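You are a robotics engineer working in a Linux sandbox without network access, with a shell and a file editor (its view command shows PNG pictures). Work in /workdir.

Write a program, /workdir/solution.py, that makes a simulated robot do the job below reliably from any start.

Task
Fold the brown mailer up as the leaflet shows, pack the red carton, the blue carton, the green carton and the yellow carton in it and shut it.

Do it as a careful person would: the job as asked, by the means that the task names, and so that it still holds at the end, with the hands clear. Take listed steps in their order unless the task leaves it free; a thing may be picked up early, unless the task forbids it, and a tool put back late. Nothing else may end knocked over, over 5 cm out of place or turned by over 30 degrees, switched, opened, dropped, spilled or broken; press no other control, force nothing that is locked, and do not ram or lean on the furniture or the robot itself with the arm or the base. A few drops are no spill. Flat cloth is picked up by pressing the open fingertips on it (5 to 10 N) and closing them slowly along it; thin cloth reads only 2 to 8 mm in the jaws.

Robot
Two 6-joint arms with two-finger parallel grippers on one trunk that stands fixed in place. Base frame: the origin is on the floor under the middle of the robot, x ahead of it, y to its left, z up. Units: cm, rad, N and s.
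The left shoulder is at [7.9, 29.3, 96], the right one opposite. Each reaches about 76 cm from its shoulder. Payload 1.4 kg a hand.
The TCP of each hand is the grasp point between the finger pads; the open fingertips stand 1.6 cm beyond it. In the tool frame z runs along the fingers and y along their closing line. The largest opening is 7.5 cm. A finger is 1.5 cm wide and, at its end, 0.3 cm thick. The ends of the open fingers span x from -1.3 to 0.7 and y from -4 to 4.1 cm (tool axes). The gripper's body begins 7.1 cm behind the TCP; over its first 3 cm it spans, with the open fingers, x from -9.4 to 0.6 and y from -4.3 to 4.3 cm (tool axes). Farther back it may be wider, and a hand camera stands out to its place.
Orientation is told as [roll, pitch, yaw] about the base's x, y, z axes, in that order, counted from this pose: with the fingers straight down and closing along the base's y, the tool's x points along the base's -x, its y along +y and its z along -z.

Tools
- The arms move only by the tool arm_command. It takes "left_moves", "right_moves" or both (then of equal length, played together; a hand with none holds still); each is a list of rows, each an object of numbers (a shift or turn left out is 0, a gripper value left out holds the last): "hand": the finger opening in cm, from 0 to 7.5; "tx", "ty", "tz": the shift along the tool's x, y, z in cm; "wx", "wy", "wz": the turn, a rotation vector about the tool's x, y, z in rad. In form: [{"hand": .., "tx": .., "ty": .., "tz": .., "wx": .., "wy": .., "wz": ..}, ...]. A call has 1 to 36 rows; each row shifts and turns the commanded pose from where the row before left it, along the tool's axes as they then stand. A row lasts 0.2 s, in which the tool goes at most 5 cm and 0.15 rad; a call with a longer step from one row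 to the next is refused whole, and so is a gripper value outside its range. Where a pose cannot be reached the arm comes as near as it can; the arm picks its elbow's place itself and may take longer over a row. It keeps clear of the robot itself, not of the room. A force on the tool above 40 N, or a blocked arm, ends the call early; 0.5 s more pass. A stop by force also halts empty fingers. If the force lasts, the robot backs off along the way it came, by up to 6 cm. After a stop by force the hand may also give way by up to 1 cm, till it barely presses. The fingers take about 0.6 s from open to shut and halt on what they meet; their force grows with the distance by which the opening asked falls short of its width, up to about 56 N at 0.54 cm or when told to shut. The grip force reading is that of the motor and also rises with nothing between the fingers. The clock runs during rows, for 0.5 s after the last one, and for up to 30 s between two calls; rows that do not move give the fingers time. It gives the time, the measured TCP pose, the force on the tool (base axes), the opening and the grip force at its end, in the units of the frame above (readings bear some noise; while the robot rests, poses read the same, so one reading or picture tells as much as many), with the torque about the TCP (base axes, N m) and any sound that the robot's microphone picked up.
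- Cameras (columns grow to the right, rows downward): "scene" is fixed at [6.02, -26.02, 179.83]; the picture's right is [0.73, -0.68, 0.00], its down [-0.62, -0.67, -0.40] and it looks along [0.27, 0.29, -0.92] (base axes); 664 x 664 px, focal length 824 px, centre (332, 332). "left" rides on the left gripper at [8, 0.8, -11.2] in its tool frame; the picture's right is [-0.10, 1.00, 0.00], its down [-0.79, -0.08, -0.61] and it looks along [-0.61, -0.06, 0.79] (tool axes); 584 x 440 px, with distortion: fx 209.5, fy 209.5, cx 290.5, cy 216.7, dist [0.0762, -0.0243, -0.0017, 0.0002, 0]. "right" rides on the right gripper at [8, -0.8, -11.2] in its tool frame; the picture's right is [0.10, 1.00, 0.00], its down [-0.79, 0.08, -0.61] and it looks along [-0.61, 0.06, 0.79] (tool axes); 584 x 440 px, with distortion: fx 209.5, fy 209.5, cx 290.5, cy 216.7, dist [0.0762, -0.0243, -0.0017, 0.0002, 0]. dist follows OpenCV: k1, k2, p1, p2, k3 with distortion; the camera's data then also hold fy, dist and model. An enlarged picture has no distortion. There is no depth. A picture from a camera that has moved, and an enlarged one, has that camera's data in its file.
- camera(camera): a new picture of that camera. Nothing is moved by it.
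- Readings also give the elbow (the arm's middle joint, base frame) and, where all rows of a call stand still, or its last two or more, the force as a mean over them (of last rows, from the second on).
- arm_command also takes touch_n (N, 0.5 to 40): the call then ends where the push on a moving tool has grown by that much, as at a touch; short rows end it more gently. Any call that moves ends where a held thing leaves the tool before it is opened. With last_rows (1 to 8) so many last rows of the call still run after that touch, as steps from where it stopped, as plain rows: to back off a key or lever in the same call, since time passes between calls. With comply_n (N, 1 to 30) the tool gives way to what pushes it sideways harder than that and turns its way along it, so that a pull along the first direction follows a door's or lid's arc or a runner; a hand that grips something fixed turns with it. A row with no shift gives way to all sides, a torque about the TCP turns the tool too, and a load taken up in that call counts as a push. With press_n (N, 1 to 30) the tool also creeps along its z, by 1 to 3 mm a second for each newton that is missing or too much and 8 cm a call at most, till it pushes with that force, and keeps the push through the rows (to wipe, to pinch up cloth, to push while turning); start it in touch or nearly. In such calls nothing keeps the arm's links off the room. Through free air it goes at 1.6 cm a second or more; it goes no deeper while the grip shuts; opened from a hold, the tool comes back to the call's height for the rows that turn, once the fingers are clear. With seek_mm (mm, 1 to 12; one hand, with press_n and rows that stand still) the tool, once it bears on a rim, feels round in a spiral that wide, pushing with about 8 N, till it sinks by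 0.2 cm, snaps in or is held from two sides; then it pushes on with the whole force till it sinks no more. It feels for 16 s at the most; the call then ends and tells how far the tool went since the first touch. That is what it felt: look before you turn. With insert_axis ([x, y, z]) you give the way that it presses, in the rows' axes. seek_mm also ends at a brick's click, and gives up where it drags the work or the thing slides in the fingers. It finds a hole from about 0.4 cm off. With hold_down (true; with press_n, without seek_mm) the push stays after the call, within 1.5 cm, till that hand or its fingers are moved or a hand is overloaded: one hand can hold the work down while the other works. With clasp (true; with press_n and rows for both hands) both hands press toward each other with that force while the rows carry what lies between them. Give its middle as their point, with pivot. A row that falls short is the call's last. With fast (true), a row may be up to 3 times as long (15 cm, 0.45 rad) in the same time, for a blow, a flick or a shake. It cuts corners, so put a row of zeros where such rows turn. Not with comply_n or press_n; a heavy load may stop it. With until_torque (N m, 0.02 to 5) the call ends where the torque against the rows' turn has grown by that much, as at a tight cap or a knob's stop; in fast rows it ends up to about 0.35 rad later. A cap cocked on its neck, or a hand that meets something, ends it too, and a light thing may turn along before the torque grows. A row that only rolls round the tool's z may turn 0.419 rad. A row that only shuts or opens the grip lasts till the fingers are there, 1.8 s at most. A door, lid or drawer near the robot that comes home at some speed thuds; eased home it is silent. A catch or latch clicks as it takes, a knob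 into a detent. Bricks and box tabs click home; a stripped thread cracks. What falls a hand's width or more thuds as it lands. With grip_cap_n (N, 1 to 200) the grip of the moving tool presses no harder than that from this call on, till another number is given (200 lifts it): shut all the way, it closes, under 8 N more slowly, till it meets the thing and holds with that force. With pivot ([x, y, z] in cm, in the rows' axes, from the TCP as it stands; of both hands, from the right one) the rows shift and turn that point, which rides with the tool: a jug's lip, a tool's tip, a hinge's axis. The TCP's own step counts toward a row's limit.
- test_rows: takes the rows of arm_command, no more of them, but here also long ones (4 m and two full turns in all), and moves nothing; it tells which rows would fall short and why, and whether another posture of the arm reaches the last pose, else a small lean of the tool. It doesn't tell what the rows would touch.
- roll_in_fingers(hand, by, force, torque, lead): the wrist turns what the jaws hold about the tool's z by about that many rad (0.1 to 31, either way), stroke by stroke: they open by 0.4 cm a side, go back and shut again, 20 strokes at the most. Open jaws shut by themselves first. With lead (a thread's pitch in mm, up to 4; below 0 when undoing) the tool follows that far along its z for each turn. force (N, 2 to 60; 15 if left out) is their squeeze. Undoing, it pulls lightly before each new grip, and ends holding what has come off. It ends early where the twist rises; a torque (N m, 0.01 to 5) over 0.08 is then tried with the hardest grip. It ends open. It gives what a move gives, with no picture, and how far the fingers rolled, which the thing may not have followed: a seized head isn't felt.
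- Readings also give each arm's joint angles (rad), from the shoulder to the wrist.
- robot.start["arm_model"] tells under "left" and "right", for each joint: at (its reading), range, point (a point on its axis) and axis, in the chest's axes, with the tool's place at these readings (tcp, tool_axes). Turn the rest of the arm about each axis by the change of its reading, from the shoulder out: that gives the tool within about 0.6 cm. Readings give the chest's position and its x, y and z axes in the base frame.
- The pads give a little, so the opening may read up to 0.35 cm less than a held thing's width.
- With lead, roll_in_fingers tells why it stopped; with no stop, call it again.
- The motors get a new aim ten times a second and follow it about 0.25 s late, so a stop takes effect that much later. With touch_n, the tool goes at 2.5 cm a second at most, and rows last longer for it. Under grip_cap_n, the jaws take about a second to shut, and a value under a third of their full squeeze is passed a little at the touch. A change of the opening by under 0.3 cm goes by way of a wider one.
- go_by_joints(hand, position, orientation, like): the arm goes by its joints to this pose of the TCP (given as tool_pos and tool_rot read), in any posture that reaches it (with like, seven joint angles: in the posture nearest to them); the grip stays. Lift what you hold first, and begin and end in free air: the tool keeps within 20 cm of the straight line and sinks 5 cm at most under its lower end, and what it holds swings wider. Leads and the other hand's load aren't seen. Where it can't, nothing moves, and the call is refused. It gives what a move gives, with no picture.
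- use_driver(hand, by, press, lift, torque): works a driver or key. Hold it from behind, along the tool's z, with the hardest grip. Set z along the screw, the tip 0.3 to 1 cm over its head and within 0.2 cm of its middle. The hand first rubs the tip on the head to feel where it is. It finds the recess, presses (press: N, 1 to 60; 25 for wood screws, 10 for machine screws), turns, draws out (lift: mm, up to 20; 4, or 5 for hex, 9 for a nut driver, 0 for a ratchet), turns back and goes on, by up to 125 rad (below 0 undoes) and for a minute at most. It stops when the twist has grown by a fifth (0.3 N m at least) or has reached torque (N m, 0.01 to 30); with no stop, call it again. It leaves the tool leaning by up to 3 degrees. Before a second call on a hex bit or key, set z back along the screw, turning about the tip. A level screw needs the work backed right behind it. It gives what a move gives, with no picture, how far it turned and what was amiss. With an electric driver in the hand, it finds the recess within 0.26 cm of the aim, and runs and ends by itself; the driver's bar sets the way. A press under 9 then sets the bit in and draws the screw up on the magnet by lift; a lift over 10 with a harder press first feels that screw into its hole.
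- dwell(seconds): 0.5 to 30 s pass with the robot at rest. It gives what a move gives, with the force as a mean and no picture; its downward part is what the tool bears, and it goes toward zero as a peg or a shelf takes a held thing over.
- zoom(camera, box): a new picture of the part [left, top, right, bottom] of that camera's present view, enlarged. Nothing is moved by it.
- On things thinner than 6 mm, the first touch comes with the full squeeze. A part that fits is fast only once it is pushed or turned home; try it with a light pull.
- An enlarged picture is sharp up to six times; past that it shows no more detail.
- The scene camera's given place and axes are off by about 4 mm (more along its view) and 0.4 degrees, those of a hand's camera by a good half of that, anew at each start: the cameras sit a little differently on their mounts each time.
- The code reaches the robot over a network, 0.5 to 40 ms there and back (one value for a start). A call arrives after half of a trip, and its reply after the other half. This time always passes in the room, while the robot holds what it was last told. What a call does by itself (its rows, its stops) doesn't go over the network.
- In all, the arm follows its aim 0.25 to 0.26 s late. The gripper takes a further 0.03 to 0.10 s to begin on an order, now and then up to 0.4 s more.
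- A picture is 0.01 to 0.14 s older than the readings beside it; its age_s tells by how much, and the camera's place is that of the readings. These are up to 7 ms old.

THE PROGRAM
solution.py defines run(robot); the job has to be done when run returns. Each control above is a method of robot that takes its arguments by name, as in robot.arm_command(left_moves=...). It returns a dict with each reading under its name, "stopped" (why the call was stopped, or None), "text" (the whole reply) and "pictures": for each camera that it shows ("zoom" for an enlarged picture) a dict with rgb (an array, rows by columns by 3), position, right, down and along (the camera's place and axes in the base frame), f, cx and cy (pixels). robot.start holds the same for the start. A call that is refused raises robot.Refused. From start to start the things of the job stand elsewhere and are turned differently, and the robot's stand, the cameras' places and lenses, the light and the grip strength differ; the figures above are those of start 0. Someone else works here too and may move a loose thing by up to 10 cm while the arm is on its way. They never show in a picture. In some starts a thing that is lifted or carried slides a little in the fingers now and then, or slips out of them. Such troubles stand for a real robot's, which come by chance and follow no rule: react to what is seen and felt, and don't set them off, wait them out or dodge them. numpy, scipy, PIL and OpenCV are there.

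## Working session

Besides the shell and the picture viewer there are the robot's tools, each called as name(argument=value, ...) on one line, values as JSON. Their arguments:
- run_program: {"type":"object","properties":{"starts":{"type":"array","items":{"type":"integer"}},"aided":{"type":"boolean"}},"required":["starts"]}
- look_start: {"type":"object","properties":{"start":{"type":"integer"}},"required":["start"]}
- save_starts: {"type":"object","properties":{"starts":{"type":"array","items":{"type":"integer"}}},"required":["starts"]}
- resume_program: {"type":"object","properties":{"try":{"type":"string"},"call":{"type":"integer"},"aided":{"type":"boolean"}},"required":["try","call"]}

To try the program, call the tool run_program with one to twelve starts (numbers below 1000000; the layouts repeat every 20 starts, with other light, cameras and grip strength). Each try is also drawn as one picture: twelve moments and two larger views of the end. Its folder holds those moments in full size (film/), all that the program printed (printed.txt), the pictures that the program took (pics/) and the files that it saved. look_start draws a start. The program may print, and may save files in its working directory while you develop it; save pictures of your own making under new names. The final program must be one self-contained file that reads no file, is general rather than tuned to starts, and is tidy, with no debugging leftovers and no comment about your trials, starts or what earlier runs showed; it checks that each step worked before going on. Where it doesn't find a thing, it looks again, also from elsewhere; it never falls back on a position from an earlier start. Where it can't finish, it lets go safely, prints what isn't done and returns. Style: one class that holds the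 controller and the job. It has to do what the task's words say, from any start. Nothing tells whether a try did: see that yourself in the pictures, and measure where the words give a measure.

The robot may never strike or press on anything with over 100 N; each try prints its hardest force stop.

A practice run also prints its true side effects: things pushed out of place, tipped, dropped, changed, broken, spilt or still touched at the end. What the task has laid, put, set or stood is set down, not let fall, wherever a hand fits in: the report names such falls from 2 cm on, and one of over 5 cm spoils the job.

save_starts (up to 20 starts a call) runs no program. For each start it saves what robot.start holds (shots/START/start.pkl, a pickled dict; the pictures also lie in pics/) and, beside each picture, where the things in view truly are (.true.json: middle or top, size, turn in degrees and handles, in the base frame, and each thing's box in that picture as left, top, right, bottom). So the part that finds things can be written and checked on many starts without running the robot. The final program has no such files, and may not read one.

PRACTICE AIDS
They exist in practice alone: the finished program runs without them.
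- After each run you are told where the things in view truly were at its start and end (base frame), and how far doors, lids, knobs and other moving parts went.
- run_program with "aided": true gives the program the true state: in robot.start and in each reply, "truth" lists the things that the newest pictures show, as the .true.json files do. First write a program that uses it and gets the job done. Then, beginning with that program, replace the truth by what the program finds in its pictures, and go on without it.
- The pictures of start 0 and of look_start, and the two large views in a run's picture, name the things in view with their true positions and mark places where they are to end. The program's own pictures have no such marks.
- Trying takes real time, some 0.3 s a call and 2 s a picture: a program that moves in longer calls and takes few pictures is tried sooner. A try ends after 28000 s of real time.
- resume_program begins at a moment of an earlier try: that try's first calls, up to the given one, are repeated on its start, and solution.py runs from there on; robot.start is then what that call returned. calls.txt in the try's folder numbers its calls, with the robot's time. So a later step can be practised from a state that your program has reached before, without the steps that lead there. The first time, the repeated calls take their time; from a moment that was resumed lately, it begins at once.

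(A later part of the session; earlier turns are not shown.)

View /tmp/m.png

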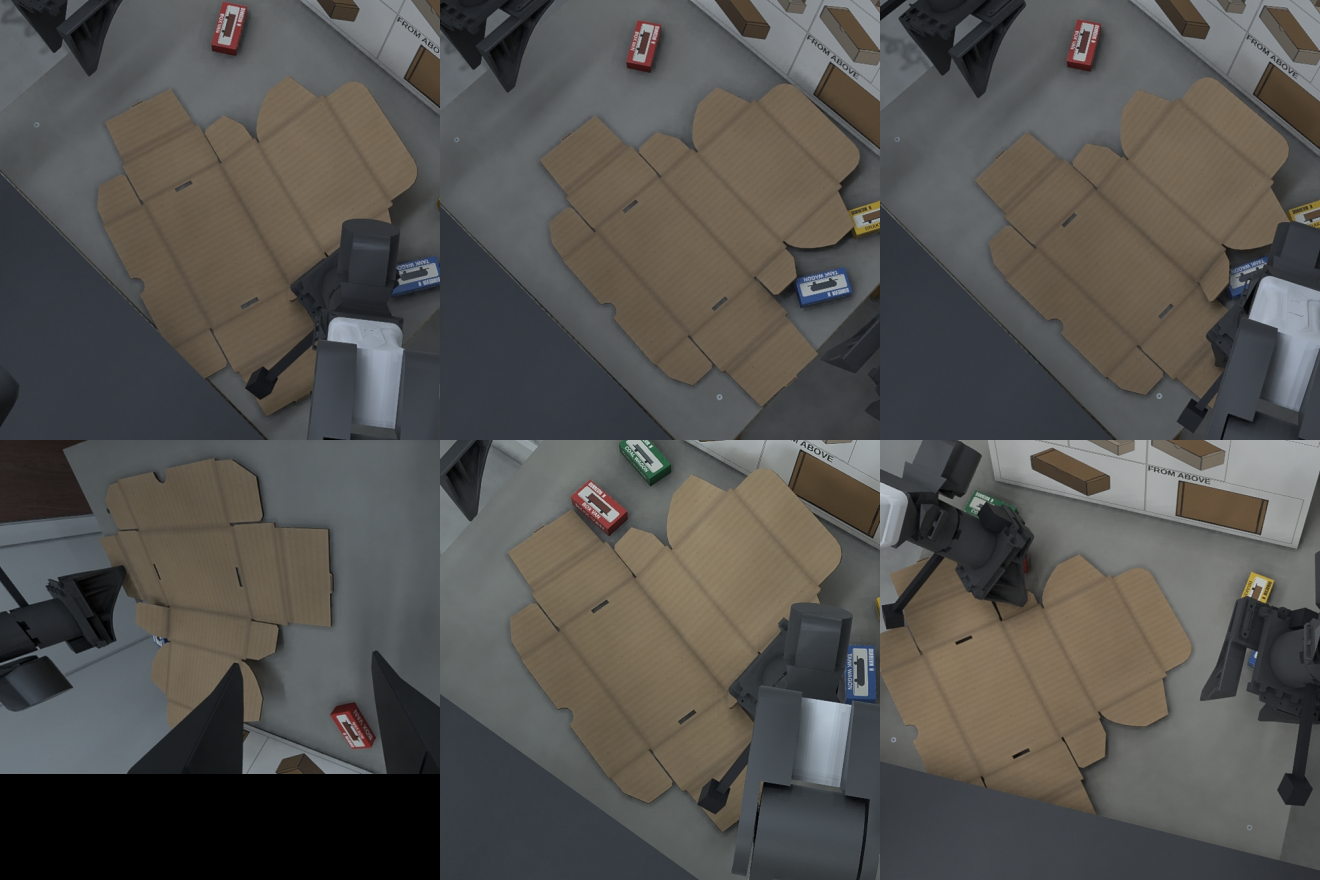

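```bash
cd /workdir && wc -l src/*.py && cat src/a_head.py src/a_model.py
```

```text
  190 src/a_head.py
  119 src/a_model.py
  273 src/a_see.py
  243 src/b_ctrl.py
   11 src/build.py
  191 src/c_see.py
  307 src/d_fold.py
  157 src/e_pack.py
   92 src/f_lid.py
  135 src/g_job.py
  149 src/z_dev.py
 1867 total
"""Folds a flat mailer into a box, packs four cartons in it and shuts it.

Lengths are in cm, forces in N, and angles in degrees (joint angles in rad).

The box frame has its origin on the table under the middle of the mailer's base:
u points to the lid, v to the left, z up.  Every move is written for the left
hand in that frame and is mirrored in v for the right hand.  A hand's pose is
that of the point between its fingertips.
"""
import re
from collections import namedtuple
from contextlib import suppress
from functools import cache
from itertools import product
from types import SimpleNamespace

import cv2
import numpy as np
from scipy.ndimage import map_coordinates
from scipy.optimize import least_squares
from scipy.spatial.distance import cdist
from scipy.spatial.transform import Rotation

LEFT, RIGHT = SIDES = (1, -1)
SCENE = 0
NAME = {LEFT: 'left', RIGHT: 'right', SCENE: 'scene'}
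U, V, Z = np.eye(3)
TABLE = 74.0

# The robot.
DOWN = np.diag([-1.0, 1.0, -1.0])               # tool axes with the fingers straight down
TIP = 1.6                                       # fingertips beyond the TCP
JOINTS = [0, 1, 3, 4, 5, 6]                     # the joints that move
STIFFNESS = np.array([250, 380, 250, 12, 10, 10.0])         # of the servos, N m / rad
FRICTION = np.array([0.4, 1.0, 0.8, 0.09, 0.08, 0.08])      # of the joints, N m
FLEX = np.radians([0.04, 0.04, 0.04, 0.5, 0.5, 0.5])        # unread bending, rad / N m

# Where a hand looks at the blank from to calibrate itself: distance, yaw, lean ahead and inward.
POSTURES = [(34, 0, 0, 30), (27, 30, 15, 45), (24, 0, -12, 25), (24, 0, 0, 0), (30, 40, 20, 5), (25, 0, 25, -12),
            (32, -45, 5, 0), (24, -90, 0, -8), (26, -90, 35, 10), (30, -130, 15, 20), (24, -90, -10, 20),
            (30, -90, 0, 60), (26, -80, 20, 42), (26, -40, 0, 35), (33, 0, 10, 45)]

# The mailer.
CARD = 0.3                                      # thickness
HALF_U, HALF_V = 5.15, 8.83                     # half the base
WALL, LID, EAR = 5.5, 9.9, 4.72                 # lengths from hinge to far end
EAR_V, WING_V = 8.5, 7.72                       # hinges of the ears and of the lid's wings
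BACK_HINGE = np.array([HALF_U, 0, CARD / 2])
FLAP_U = -2.4                                   # where the side flaps are handled
END = {'back': 1, 'front': -1}

# The cartons.
HUES = {'red': (0, 14, 0.5), 'blue': (218, 22, 0.4),        # hue, its spread, least saturation
        'green': (145, 35, 0.35), 'yellow': (47, 8, 0.58)}
COLOURS = list(HUES)
CARTON = np.array([6.2, 3.2, 2.0])

# A waypoint of a hand: tip, axes, opening and the force it is to exert.  None keeps the last.
Way = namedtuple('Way', 'p R grip force', defaults=(None,) * 4)


def vec(*values):
    return np.array(values, float)


def unit(vector):
    return vector / (np.linalg.norm(vector, axis=-1, keepdims=True) + 1e-12)


def dot(first, second):
    return (first * second).sum(-1)


def cos(angle):
    return np.cos(np.radians(angle))


def sin(angle):
    return np.sin(np.radians(angle))


def rotation(vector):
    """The matrix of a rotation vector in rad."""
    return cv2.Rodrigues(np.array(vector, float))[0]


def rotation_vector(matrix):
    return Rotation.from_matrix(matrix).as_rotvec()


def turn(x=0.0, y=0.0, z=0.0):
    """The matrix of a rotation vector in degrees."""
    return rotation(np.radians([x, y, z]))


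def frame(pose):
    """Origin and axes of something that lies on the table at (x, y, yaw)."""
    return vec(pose[0], pose[1], TABLE), turn(z=pose[2])


def stance(yaw=0.0, ahead=0.0, inward=0.0):
    """Tool axes: turned by yaw, then the fingers leant to point ahead and inward."""
    return turn(y=-ahead) @ turn(x=-inward) @ turn(z=yaw) @ DOWN


def arc(centre, start, toward, radius, angle):
    """The point at `angle` on a circle that begins along `start` and bends `toward`."""
    return centre + radius * (cos(angle) * start + sin(angle) * toward)


def swung(way, pivot, matrix):
    """A waypoint turned about a pivot."""
    return way._replace(p=pivot + matrix @ (way.p - pivot), R=matrix @ way.R)


def pads(first, second, pointing, force=None):
    """The waypoint that puts one fingertip on each of two points."""
    y = unit(second - first)
    z = unit(pointing - y * (pointing @ y))
    return Way((first + second) / 2, np.column_stack([np.cross(y, z), y, z]),
               min(np.linalg.norm(second - first), 7.5), force)


def on_flap(wall, end, force):
    """The waypoint that pushes a side flap's end, with the outer wall and the end at these angles from the table."""
    normal, over = arc(0, Z, -V, 1, end), 0.62 * (end > 180)
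    p = arc(arc(vec(FLAP_U, HALF_V - over, CARD / 2), V, Z, WALL, wall), V, Z, 4.2 - over, end) - 0.35 * normal
    return Way(p, stance(0, min(0.6 * wall, 30), np.interp(wall, [45, 85], [45, 28])), 0, force * normal)


def forward(arm, q):
    """Tip, tool axes, joint points and joint axes of an arm's nominal model."""
    R, shift, points, axes = np.eye(3), np.zeros(3), [], []
    for point, axis, angle in zip(arm.points, arm.axes, q - arm.home_q):
        step = rotation(axis * angle)
        points.append(R @ point + shift)
        axes.append(R @ axis)
        shift, R = shift + R @ (point - step @ point), R @ step
    return R @ arm.home_p + shift, R @ arm.home_R, np.array(points), np.array(axes)


def inverse(arm, p, R, q, margin=1.0):
    """Joint angles that put the tip at p and the axes as near R as the limits allow.

    Also gives by how many degrees the axes are missed.
    """
    low = arm.limits[:, 0] + margin * vec(0.05, 0.05, 0.75, 0.1, 0.1, 0.1)
    high = arm.limits[:, 1] - margin * vec(0.05, 0.05, 0.05, 0.1, 0.1, 0.1)
    q = np.clip(q, low, high)
    for _ in range(60):
        tip, tool, points, axes = forward(arm, q)
        error = np.r_[p - tip, 2 * rotation_vector(R @ tool.T)]
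        jacobian = np.r_[np.cross(axes, tip - points).T, 2 * axes.T]
        for _ in range(3):
            step = np.linalg.solve(jacobian.T @ jacobian + 0.02 * np.eye(6), jacobian.T @ error)
            stuck = ((q <= low) & (step < 0)) | ((q >= high) & (step > 0))
            if not stuck.any():
                break
            jacobian[:, stuck] = 0
        size = np.abs(step).max()
        q = np.clip(q + step * 0.3 / max(size, 0.3), low, high)
        if size < 5e-4:
            break
    return q, np.degrees(np.linalg.norm(error) / 2)


def joint_error(arm, q, fit):
    """True minus read joint angles: offsets, and bending under the arm's own weight."""
    tip, R, points, axes = forward(arm, q)
    masses = vec(0, 1.47, 0.98, 0.47, 0.4, 0.7)
    centres = np.array([points[0], points[1:3].mean(0), points[2:4].mean(0), points[4], points[5],
                        tip + R @ vec(-4.4, 0, -10.6)])
    levers = np.array([masses[j:] @ (centres[j:] - points[j]) for j in range(6)])
    torque = (np.cross(levers, -0.0981 * Z) * axes).sum(1)
    return np.radians(fit[:6]) + (FLEX + np.radians(fit[6:12])) * torque


def stand_error(fit):
    """Rotation and shift from an arm's nominal base frame to the true one."""
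    R, middle = turn(*fit[15:18]), vec(35, 0, TABLE)
    return R, middle - R @ middle + fit[12:15]


def true_pose(arm, q, fit):
    """Where tip and tool axes really are when the joints read q."""
    p, R = forward(arm, q + joint_error(arm, q, fit))[:2]
    tilt, shift = stand_error(fit)
    return tilt @ p + shift, tilt @ R


def between(first, second, part):
    """The waypoint a part of the way from one to another."""
    return Way(first.p + part * (second.p - first.p),
               rotation(part * rotation_vector(second.R @ first.R.T)) @ first.R, second.grip)


def corners(middle, half):
    return middle + np.array(list(product((-1, 1), repeat=3))) * half


def hand_parts(grip):
    """The corners of the convex parts of a hand, in its tool axes from the tip."""
    sections = [(0, -0.55, 0.2), (-2.7, -3.15, 0.75), (-4.8, -5.3, 1.5), (-6.6, -9.4, 2.2), (-7.8, -9.4, 2.4)]
    parts = [np.array([(x, side * (grip / 2 + y), z) for z, back, thick in pair for x in (0.6, back) for y in (0, thick)])
             for side in SIDES for pair in zip(sections, sections[1:])]
    return parts + [corners(vec(-4.4, 0, -8.6), vec(5, 4.3, 0.8)), corners(vec(-4.4, 0, -16), vec(3.2, 3.2, 7)),
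                    corners(vec(8.7, 0, -13.8), vec(1.4, 2, 1.4)), corners(vec(3, 0, -13.8), vec(5, 1, 0.8))]


@cache
def hand_points(grip):
    """Points all over a hand, in its tool axes from the tip."""
    return np.vstack([(part + part[:, None]).reshape(-1, 3) / 2 for part in hand_parts(grip)])


# A box that stands on the table: its (x, y, yaw) and its length, width and height.
Block = namedtuple('Block', 'pose size')
BEAM = Block(vec(0, 0, 0), vec(37.5, 200, 14))   # the robot's own, with the distance that it keeps from it


def block_points(block):
    origin, axes = frame(block.pose)
    return origin + np.array(list(product((-0.5, 0, 0.5), (-0.5, 0, 0.5), (0, 1)))) * block.size @ axes.T


def gap(points, block):
    """How far the nearest of some points is outside a block."""
    origin, axes = frame(block.pose)
    return (np.abs((points - origin) @ axes) - block.size * vec(0.5, 0.5, 1)).max(1).min()


def off_beam(way):
    """A waypoint in the base frame, leant back as far as it takes to keep the hand off the robot's beam."""
    for back in range(0, 50, 2):
        R = turn(y=back) @ way.R
        if gap(way.p + hand_points(0) @ R.T, BEAM) > 0:
            break
    return way._replace(R=R)


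# A panel of the flat blank: what it hangs on, a point and the axis of that hinge, and its outline.
Panel = namedtuple('Panel', 'parent pivot axis outline')


def make_panels():
    def flat(*points):
        return np.array([(u, v, 0.0) for u, v in points])

    def doubled(mirror, *points):
        return np.r_[flat(*points), flat(*points)[::-1] * (1 - 2 * mirror)]
    panels = {
        'base': Panel(None, HALF_U * U, V, doubled(V, (-HALF_U, HALF_V), (HALF_U, HALF_V))),
        'front': Panel('base', -HALF_U * U, V, doubled(V, (-HALF_U, 8.53), (-10.62, 8.53), (-10.62, 1.08),
                                                       (-10.08, 0.93), (-9.6, 0.4))),
        'back': Panel('base', HALF_U * U, -V, doubled(V, (HALF_U, 8.53), (10.65, 8.53))),
        'lid': Panel('back', 10.65 * U, -V, doubled(V, (10.65, 7.75), (20.55, 7.75))),
        'tuck': Panel('lid', 20.55 * U, -V, doubled(V, (20.55, 7.25), (23.15, 7.25), (24, 7.08), (24.72, 6.6),
                                                    (25.2, 5.88), (25.37, 5.03)))}
    ear = flat((10.43, 8.53), (10.27, 10.75), (8.83, 13.22), (5.8, 13.22), (5.42, 12.85), (5.42, 8.53))
    wing = flat((10.87, 7.75), (11, 8.4), (11.35, 9.2), (11.85, 9.9), (12.8, 10.8), (13.85, 11.55), (15, 12.3),
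                (18.25, 12.3), (19.85, 7.75))
    for s in SIDES:
        for name, parent, v, outline in (
                ('front ear', 'front', EAR_V, ear * (1 - 2 * U)), ('back ear', 'back', EAR_V, ear),
                ('outer', 'base', HALF_V, doubled(U, (HALF_U, HALF_V), (5.28, 9.4), (5.28, 14.38))),
                ('top', ('outer', s), 14.33, doubled(U, (4.87, 14.38), (4.84, 15))),
                ('inner', ('top', s), 15, doubled(U, (4.84, 15), (4.56, 20.31), (1, 20.31), (0.8, 20.6))),
                ('wing', 'lid', WING_V, wing)):
            panels[name, s] = Panel(parent, s * v * V, s * U, outline * vec(1, s, 1))
    return panels


PANELS = make_panels()
HINGES = list(PANELS)                           # that of the base is its tipping about the back crease

# Points along the outlines of the flat panels, with the ways along and out of the outline.
Edges = namedtuple('Edges', 'panel point along out')


def index_panels():
    """The panels' edges, a map of the flat blank in mm, and which hinges carry each panel."""
    edges, chart, carries = [], np.full((600, 600), -1, 'i2'), np.eye(len(PANELS))
    for k, panel in enumerate(PANELS.values()):
        outline = panel.outline
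        sense = np.sign(np.cross(outline, np.roll(outline, -1, 0))[:, 2].sum())
        for start, side in zip(outline, np.roll(outline, -1, 0) - outline):
            count = int(np.linalg.norm(side) / 0.6)
            edges += [(k, start + side * (n + 0.5) / count, unit(side), sense * np.cross(unit(side), Z))
                      for n in range(count)]
        cv2.fillPoly(chart, [np.round((outline[:, :2] + 30) * 10).astype('i4')], k)
        if panel.parent:
            carries[k] += carries[HINGES.index(panel.parent)]
    return Edges(*map(np.array, zip(*edges))), chart, carries


EDGES, PANEL_MAP, CARRIES = index_panels()


def shape_of(state):
    """Origin and axes of every panel, from the mailer's x, y, yaw and its hinges' angles."""
    origin, axes = frame(state)
    frames = {None: (origin + CARD / 2 * Z, axes)}
    for (name, panel), angle in zip(PANELS.items(), state[3:]):
        origin, axes = frames[panel.parent]
        bent = axes @ turn(*panel.axis * angle)
        frames[name] = origin + (axes - bent) @ panel.pivot, bent
    return tuple(np.array([frames[name][part] for name in PANELS]) for part in (0, 1))
```

```bash
cd /workdir && cat src/b_ctrl.py
```

```text
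class MailerJob:
    """The controller of the two arms and the job they do.

    A step that meets trouble raises InterruptedError and is tried again; one that
    cannot be done raises RuntimeError, which ends the job.
    """

    def __init__(self, robot):
        self.robot = robot
        self.reading = robot.start
        self.arm = {s: self.make_arm(s) for s in SIDES}
        for s in SIDES:
            self.accept_pose(s)
        self.scene = self.given_scene = camera_of(robot.start['pictures']['scene'])
        self.grey = {eye: grey_of(robot.start['pictures'][NAME[eye]]) for eye in NAME}
        self.box = np.zeros(3)                  # x, y and yaw of the mailer
        self.work = np.zeros(3)                 # where it is folded and packed
        self.fold = dict.fromkeys(HINGES, 0.0)  # its hinges' angles
        self.latched = set()                    # sides whose tab has clicked home
        self.cartons = {}                       # colour: where that carton was last seen
        self.table = None                       # corners of the area known to be table
        self.leaflet = None                     # x of the leaflet's foot
        self.clicks = 0

    # ------------------------------------------------------------------ controller

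    def make_arm(self, s):
        """An arm's model and state.  `fit` holds its calibration."""
        model = self.reading['arm_model'][NAME[s]]
        chest = np.array(self.reading['chest position'])
        tool = Rotation.from_matrix(np.transpose(model['tool_axes'])).as_matrix()
        lens = camera_of(self.reading['pictures'][NAME[s]])
        p, R = self.read_pose(s)
        return SimpleNamespace(
            home_q=np.array(model['at'])[JOINTS], limits=np.array(model['range'])[JOINTS],
            points=np.array(model['point'])[JOINTS] + chest, axes=unit(np.array(model['axis'])[JOINTS]),
            home_p=chest + model['tcp'] + TIP * tool[:, 2], home_R=tool, fit=np.zeros(24),
            lens=lens._replace(p=R.T @ (lens.p - p), R=R.T @ lens.R),
            aim=Way(grip=min(self.width(s), 7.5), force=np.zeros(3)), holds=None, way_out=[], trail=[], adrift=False)

    def read_pose(self, s):
        R = Rotation.from_euler('xyz', self.reading[NAME[s] + '_tool_rot']).as_matrix() @ DOWN
        return self.reading[NAME[s] + '_tool_pos'] + TIP * R[:, 2], R

    def read_joints(self, s):
        guess = np.array(self.reading[NAME[s] + '_joint angles'])[JOINTS]
        return inverse(self.arm[s], *self.read_pose(s), guess, margin=-1)[0]

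    def width(self, s):
        return self.reading[NAME[s] + '_gripper_width']

    def load(self, s, q, force):
        """The joint torques with which a fingertip exerts a force."""
        tip, _, points, axes = forward(self.arm[s], q)
        return np.cross(axes, tip - points) @ force / 100

    def hand_pose(self, s):
        """Where a hand really is, in the base frame."""
        arm, q = self.arm[s], self.read_joints(s)
        return true_pose(arm, q - FLEX * self.load(s, q, arm.aim.force), arm.fit)

    def accept_pose(self, s):
        """Takes the pose that a hand has as the one it was sent to."""
        arm = self.arm[s]
        arm.aim = Way(*self.hand_pose(s), arm.aim.grip, np.zeros(3))
        arm.q, arm.sent, arm.lead = self.read_joints(s), Way(*self.read_pose(s)), np.zeros(6)

    def to_base(self, s, way):
        """A waypoint in a hand's mirrored box frame, given in the base frame."""
        origin, axes = frame(self.box)
        mirror = vec(1, s, 1)
        p, R, force = (None if part is None else axes * mirror @ part for part in (way.p, way.R, way.force))
        return Way(None if p is None else origin + p, None if R is None else R * mirror, way.grip, force)

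    def to_box(self, s, p, R=DOWN):
        """A pose in the base frame, given as a waypoint in a hand's mirrored box frame."""
        origin, axes = frame(self.box)
        mirror = vec(1, s, 1)
        return Way((p - origin) @ axes * mirror, (axes * mirror).T @ R * mirror)

    def tip(self, s):
        return self.to_box(s, *self.hand_pose(s)).p

    def aim(self, s):
        return self.to_box(s, *self.arm[s].aim[:2])

    def solve(self, s, p, R, q):
        """True joint angles for a pose in the base frame, and the degrees by which it is missed."""
        tilt, shift = stand_error(self.arm[s].fit)
        return inverse(self.arm[s], tilt.T @ (p - shift), tilt.T @ R, q)

    def strain(self, s, way):
        """By how many degrees a hand's axes must give way for it to reach a waypoint."""
        return self.solve(s, *self.to_base(s, way)[:2], vec(0.3, 0.5, 1.6, 0.8, 1.57, 0))[1]

    def plan(self, s, ways, step):
        """Commanded tip, axes and opening, row by row, that take a hand through waypoints."""
        arm, commands = self.arm[s], []
        for way in ways:
            old = arm.aim
            new = arm.aim = off_beam(Way(*(a if b is None else b for a, b in zip(old, self.to_base(s, way)))))
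            swing = rotation_vector(new.R @ old.R.T)
            count = int(np.ceil(max(1, np.linalg.norm(new.p - old.p) / step,
                                    np.linalg.norm(swing) / (0.125 * min(1, step)),
                                    np.linalg.norm(new.force - old.force) / 4)))
            notches = int(abs(new.grip - old.grip) / 0.32)      # the jaws make no smaller steps
            if not notches:
                arm.aim = new._replace(grip=old.grip)
            for part in np.arange(1, count + 1) / count:
                grip = old.grip + (new.grip - old.grip) * np.ceil(part * notches) / max(notches, 1)
                arm.trail.append(between(old, new._replace(grip=grip), part))
                q = self.solve(s, *arm.trail[-1][:2], arm.q)[0]
                arm.lead = np.clip(arm.lead + 3 * (q - arm.q), -FRICTION / STIFFNESS, FRICTION / STIFFNESS)
                arm.q = q
                push = self.load(s, q, old.force + part * (new.force - old.force)) * (1 / STIFFNESS + FLEX)
                order = q - joint_error(arm, q, arm.fit) + arm.lead + push
                order = np.clip(order, arm.limits[:, 0] + 0.02, arm.limits[:, 1] - 0.02)
                commands.append(Way(*forward(arm, order)[:2], round(float(np.clip(grip, 0, 7.5)), 2)))
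        return commands

    def rows(self, s, commands):
        """The rows of arm_command for a list of commands, each with its place in that list."""
        arm, rows = self.arm[s], []
        for index, (p, R, grip, _) in enumerate(commands):
            old_p, old_R, old_grip, _ = arm.sent
            shift = p - TIP * R[:, 2] - (old_p - TIP * old_R[:, 2])
            swing = rotation_vector(old_R.T @ R)
            count = int(np.ceil(max(1, np.linalg.norm(shift) / 4.95, np.linalg.norm(swing) / 0.148)))
            for k in range(count):
                values = np.r_[shift @ old_R @ rotation(swing * k / count), swing] / count
                row = dict(zip(('tx', 'ty', 'tz', 'wx', 'wy', 'wz'), values.tolist()))
                rows.append((index, row if grip == old_grip else dict(row, hand=grip)))
            arm.sent = Way(p, R, grip)
        return rows

    def move(self, ways, step=4.0, wait=0.0, carrying=False, **options):
        """Takes each hand in `ways` through its waypoints at `step` cm a row, then waits."""
        trodden = {s: len(self.arm[s].trail) for s in ways}
        commands = {s: self.plan(s, ways[s], step) for s in ways}
        count = max(map(len, commands.values())) + round(wait / 0.2)
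        commands = {s: (found + found[-1:] * count)[:count] for s, found in commands.items()}
        done = 0
        for _ in range(9):
            rows = {s: self.rows(s, found[done:]) for s, found in commands.items()}
            trouble, row = self.play({s: [row for _, row in found] for s, found in rows.items()}, options)
            if not trouble:
                if all(np.linalg.norm(self.tip(s) - self.aim(s).p) < 3.3 for s in ways):
                    return
                trouble, done = 'something is in the way of the hand', count
                break
            done += min(found[min(row, len(found) - 1)][0] for found in rows.values())
            if 'out of reach' in trouble and done + 1 < count:
                done += 1
            elif 'left the tool' not in trouble or carrying:
                break
            for s in ways:
                self.arm[s].sent = Way(*self.read_pose(s))
        for s in ways:
            del self.arm[s].trail[trodden[s] + done:]
        if done < count:
            for s in SIDES:
                self.accept_pose(s)
        raise InterruptedError(trouble)

    def play(self, rows, options):
        """Sends rows to the robot.  Gives why it stopped, if it did, and in which row."""
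        count = max(map(len, rows.values()))
        for first in range(0, count, 36):
            last = min(first + 36, count)
            moves = {NAME[s] + '_moves': (found + [{'tx': 0.0}] * count)[first:last] for s, found in rows.items()}
            self.reading = self.robot.arm_command(**moves, **options)
            text = self.reading['text']
            self.clicks += text.count('click')
            short = re.search(r'out of reach.*', text)
            trouble = self.reading['stopped'] or (short and short.group())
            if trouble:
                for arm in self.arm.values():
                    arm.adrift = True
                row = re.search(r'row (\d+)', trouble)
                return trouble, (first + int(row.group(1)) if row else last) - 1
        return None, count

    def go(self, s, *ways, **options):
        self.move({s: ways}, **options)

    def settle(self, s, way, **options):
        """Goes to a waypoint in free air; gives the force that makes up for what it is missed by."""
        trim = np.zeros(3)
        for _ in range(3):
            self.go(s, way._replace(force=trim), **options)
            miss = (way.p - self.tip(s)) * vec(1, 1, 0)
            if np.linalg.norm(miss) < 0.12:
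                break
            trim = np.clip(trim + 1.8 * miss, -1.5, 1.5)
        return trim

    def approach(self, s, *ways):
        """Goes through free air to the work, and notes the way to come back by."""
        self.arm[s].way_out = [Way(way.p, way.R) for way in reversed(ways)]
        self.go(s, *ways)

    def withdraw(self, s):
        """Lets go of whatever a hand holds or presses, and takes it back to where it watches from."""
        arm = self.arm[s]
        if arm.aim.force.any():
            self.go(s, Way(force=0 * Z))
        if arm.holds in ('front', 'lid', 'ear'):
            self.go(s, Way(grip=4.0), wait=0.4)
        ways, arm.holds, arm.way_out = arm.way_out, None, []
        watch = self.to_box(s, vec(max(self.box[0], 31), self.box[1] + 24 * s, TABLE + 14), stance(inward=30 * s))
        if ways:
            self.go(s, ways[0], step=1.5)
        if ways or np.linalg.norm(self.aim(s).p - watch.p) > 3:
            self.go(s, *ways[1:], watch._replace(grip=7.5), grip_cap_n=200)
        arm.trail = []
        if arm.adrift:
            self.anchor(s)

    def anchor(self, s):
        """Commands a free hand's pose absolutely.  Rows are relative, and a stop leaves their origin in doubt."""
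        p, R, _, _ = self.arm[s].sent
        self.reading = self.robot.go_by_joints(
            hand=NAME[s], position=(p - TIP * R[:, 2]).tolist(), like=self.reading[NAME[s] + '_joint angles'],
            orientation=Rotation.from_matrix(R @ DOWN).as_euler('xyz').tolist())
        self.arm[s].adrift = False

    def escape(self, s):
        """After trouble: takes a hand back the way it came, with a carton if it has one, or else straight up."""
        arm = self.arm[s]
        lost = arm.holds in COLOURS and self.width(s) < 1.5
        for attempt in range(4):
            if attempt or lost:
                p, R, _, _ = self.aim(s)
                clear = p - 2 * R[:, 2] + max(3, 9 - p[2]) * Z
                arm.way_out = [Way(clear), Way(vec(clear[0], max(clear[1], 20), clear[2]))]
            elif arm.trail and arm.holds in (None, *COLOURS):
                arm.way_out = [self.to_box(s, p, R)._replace(grip=grip) for p, R, grip, _ in arm.trail[::-1]]
            try:
                return self.withdraw(s)
            except InterruptedError as trouble:
                print(f'freeing the {NAME[s]} hand: {trouble}')
        raise RuntimeError(f'the {NAME[s]} hand is stuck')
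```

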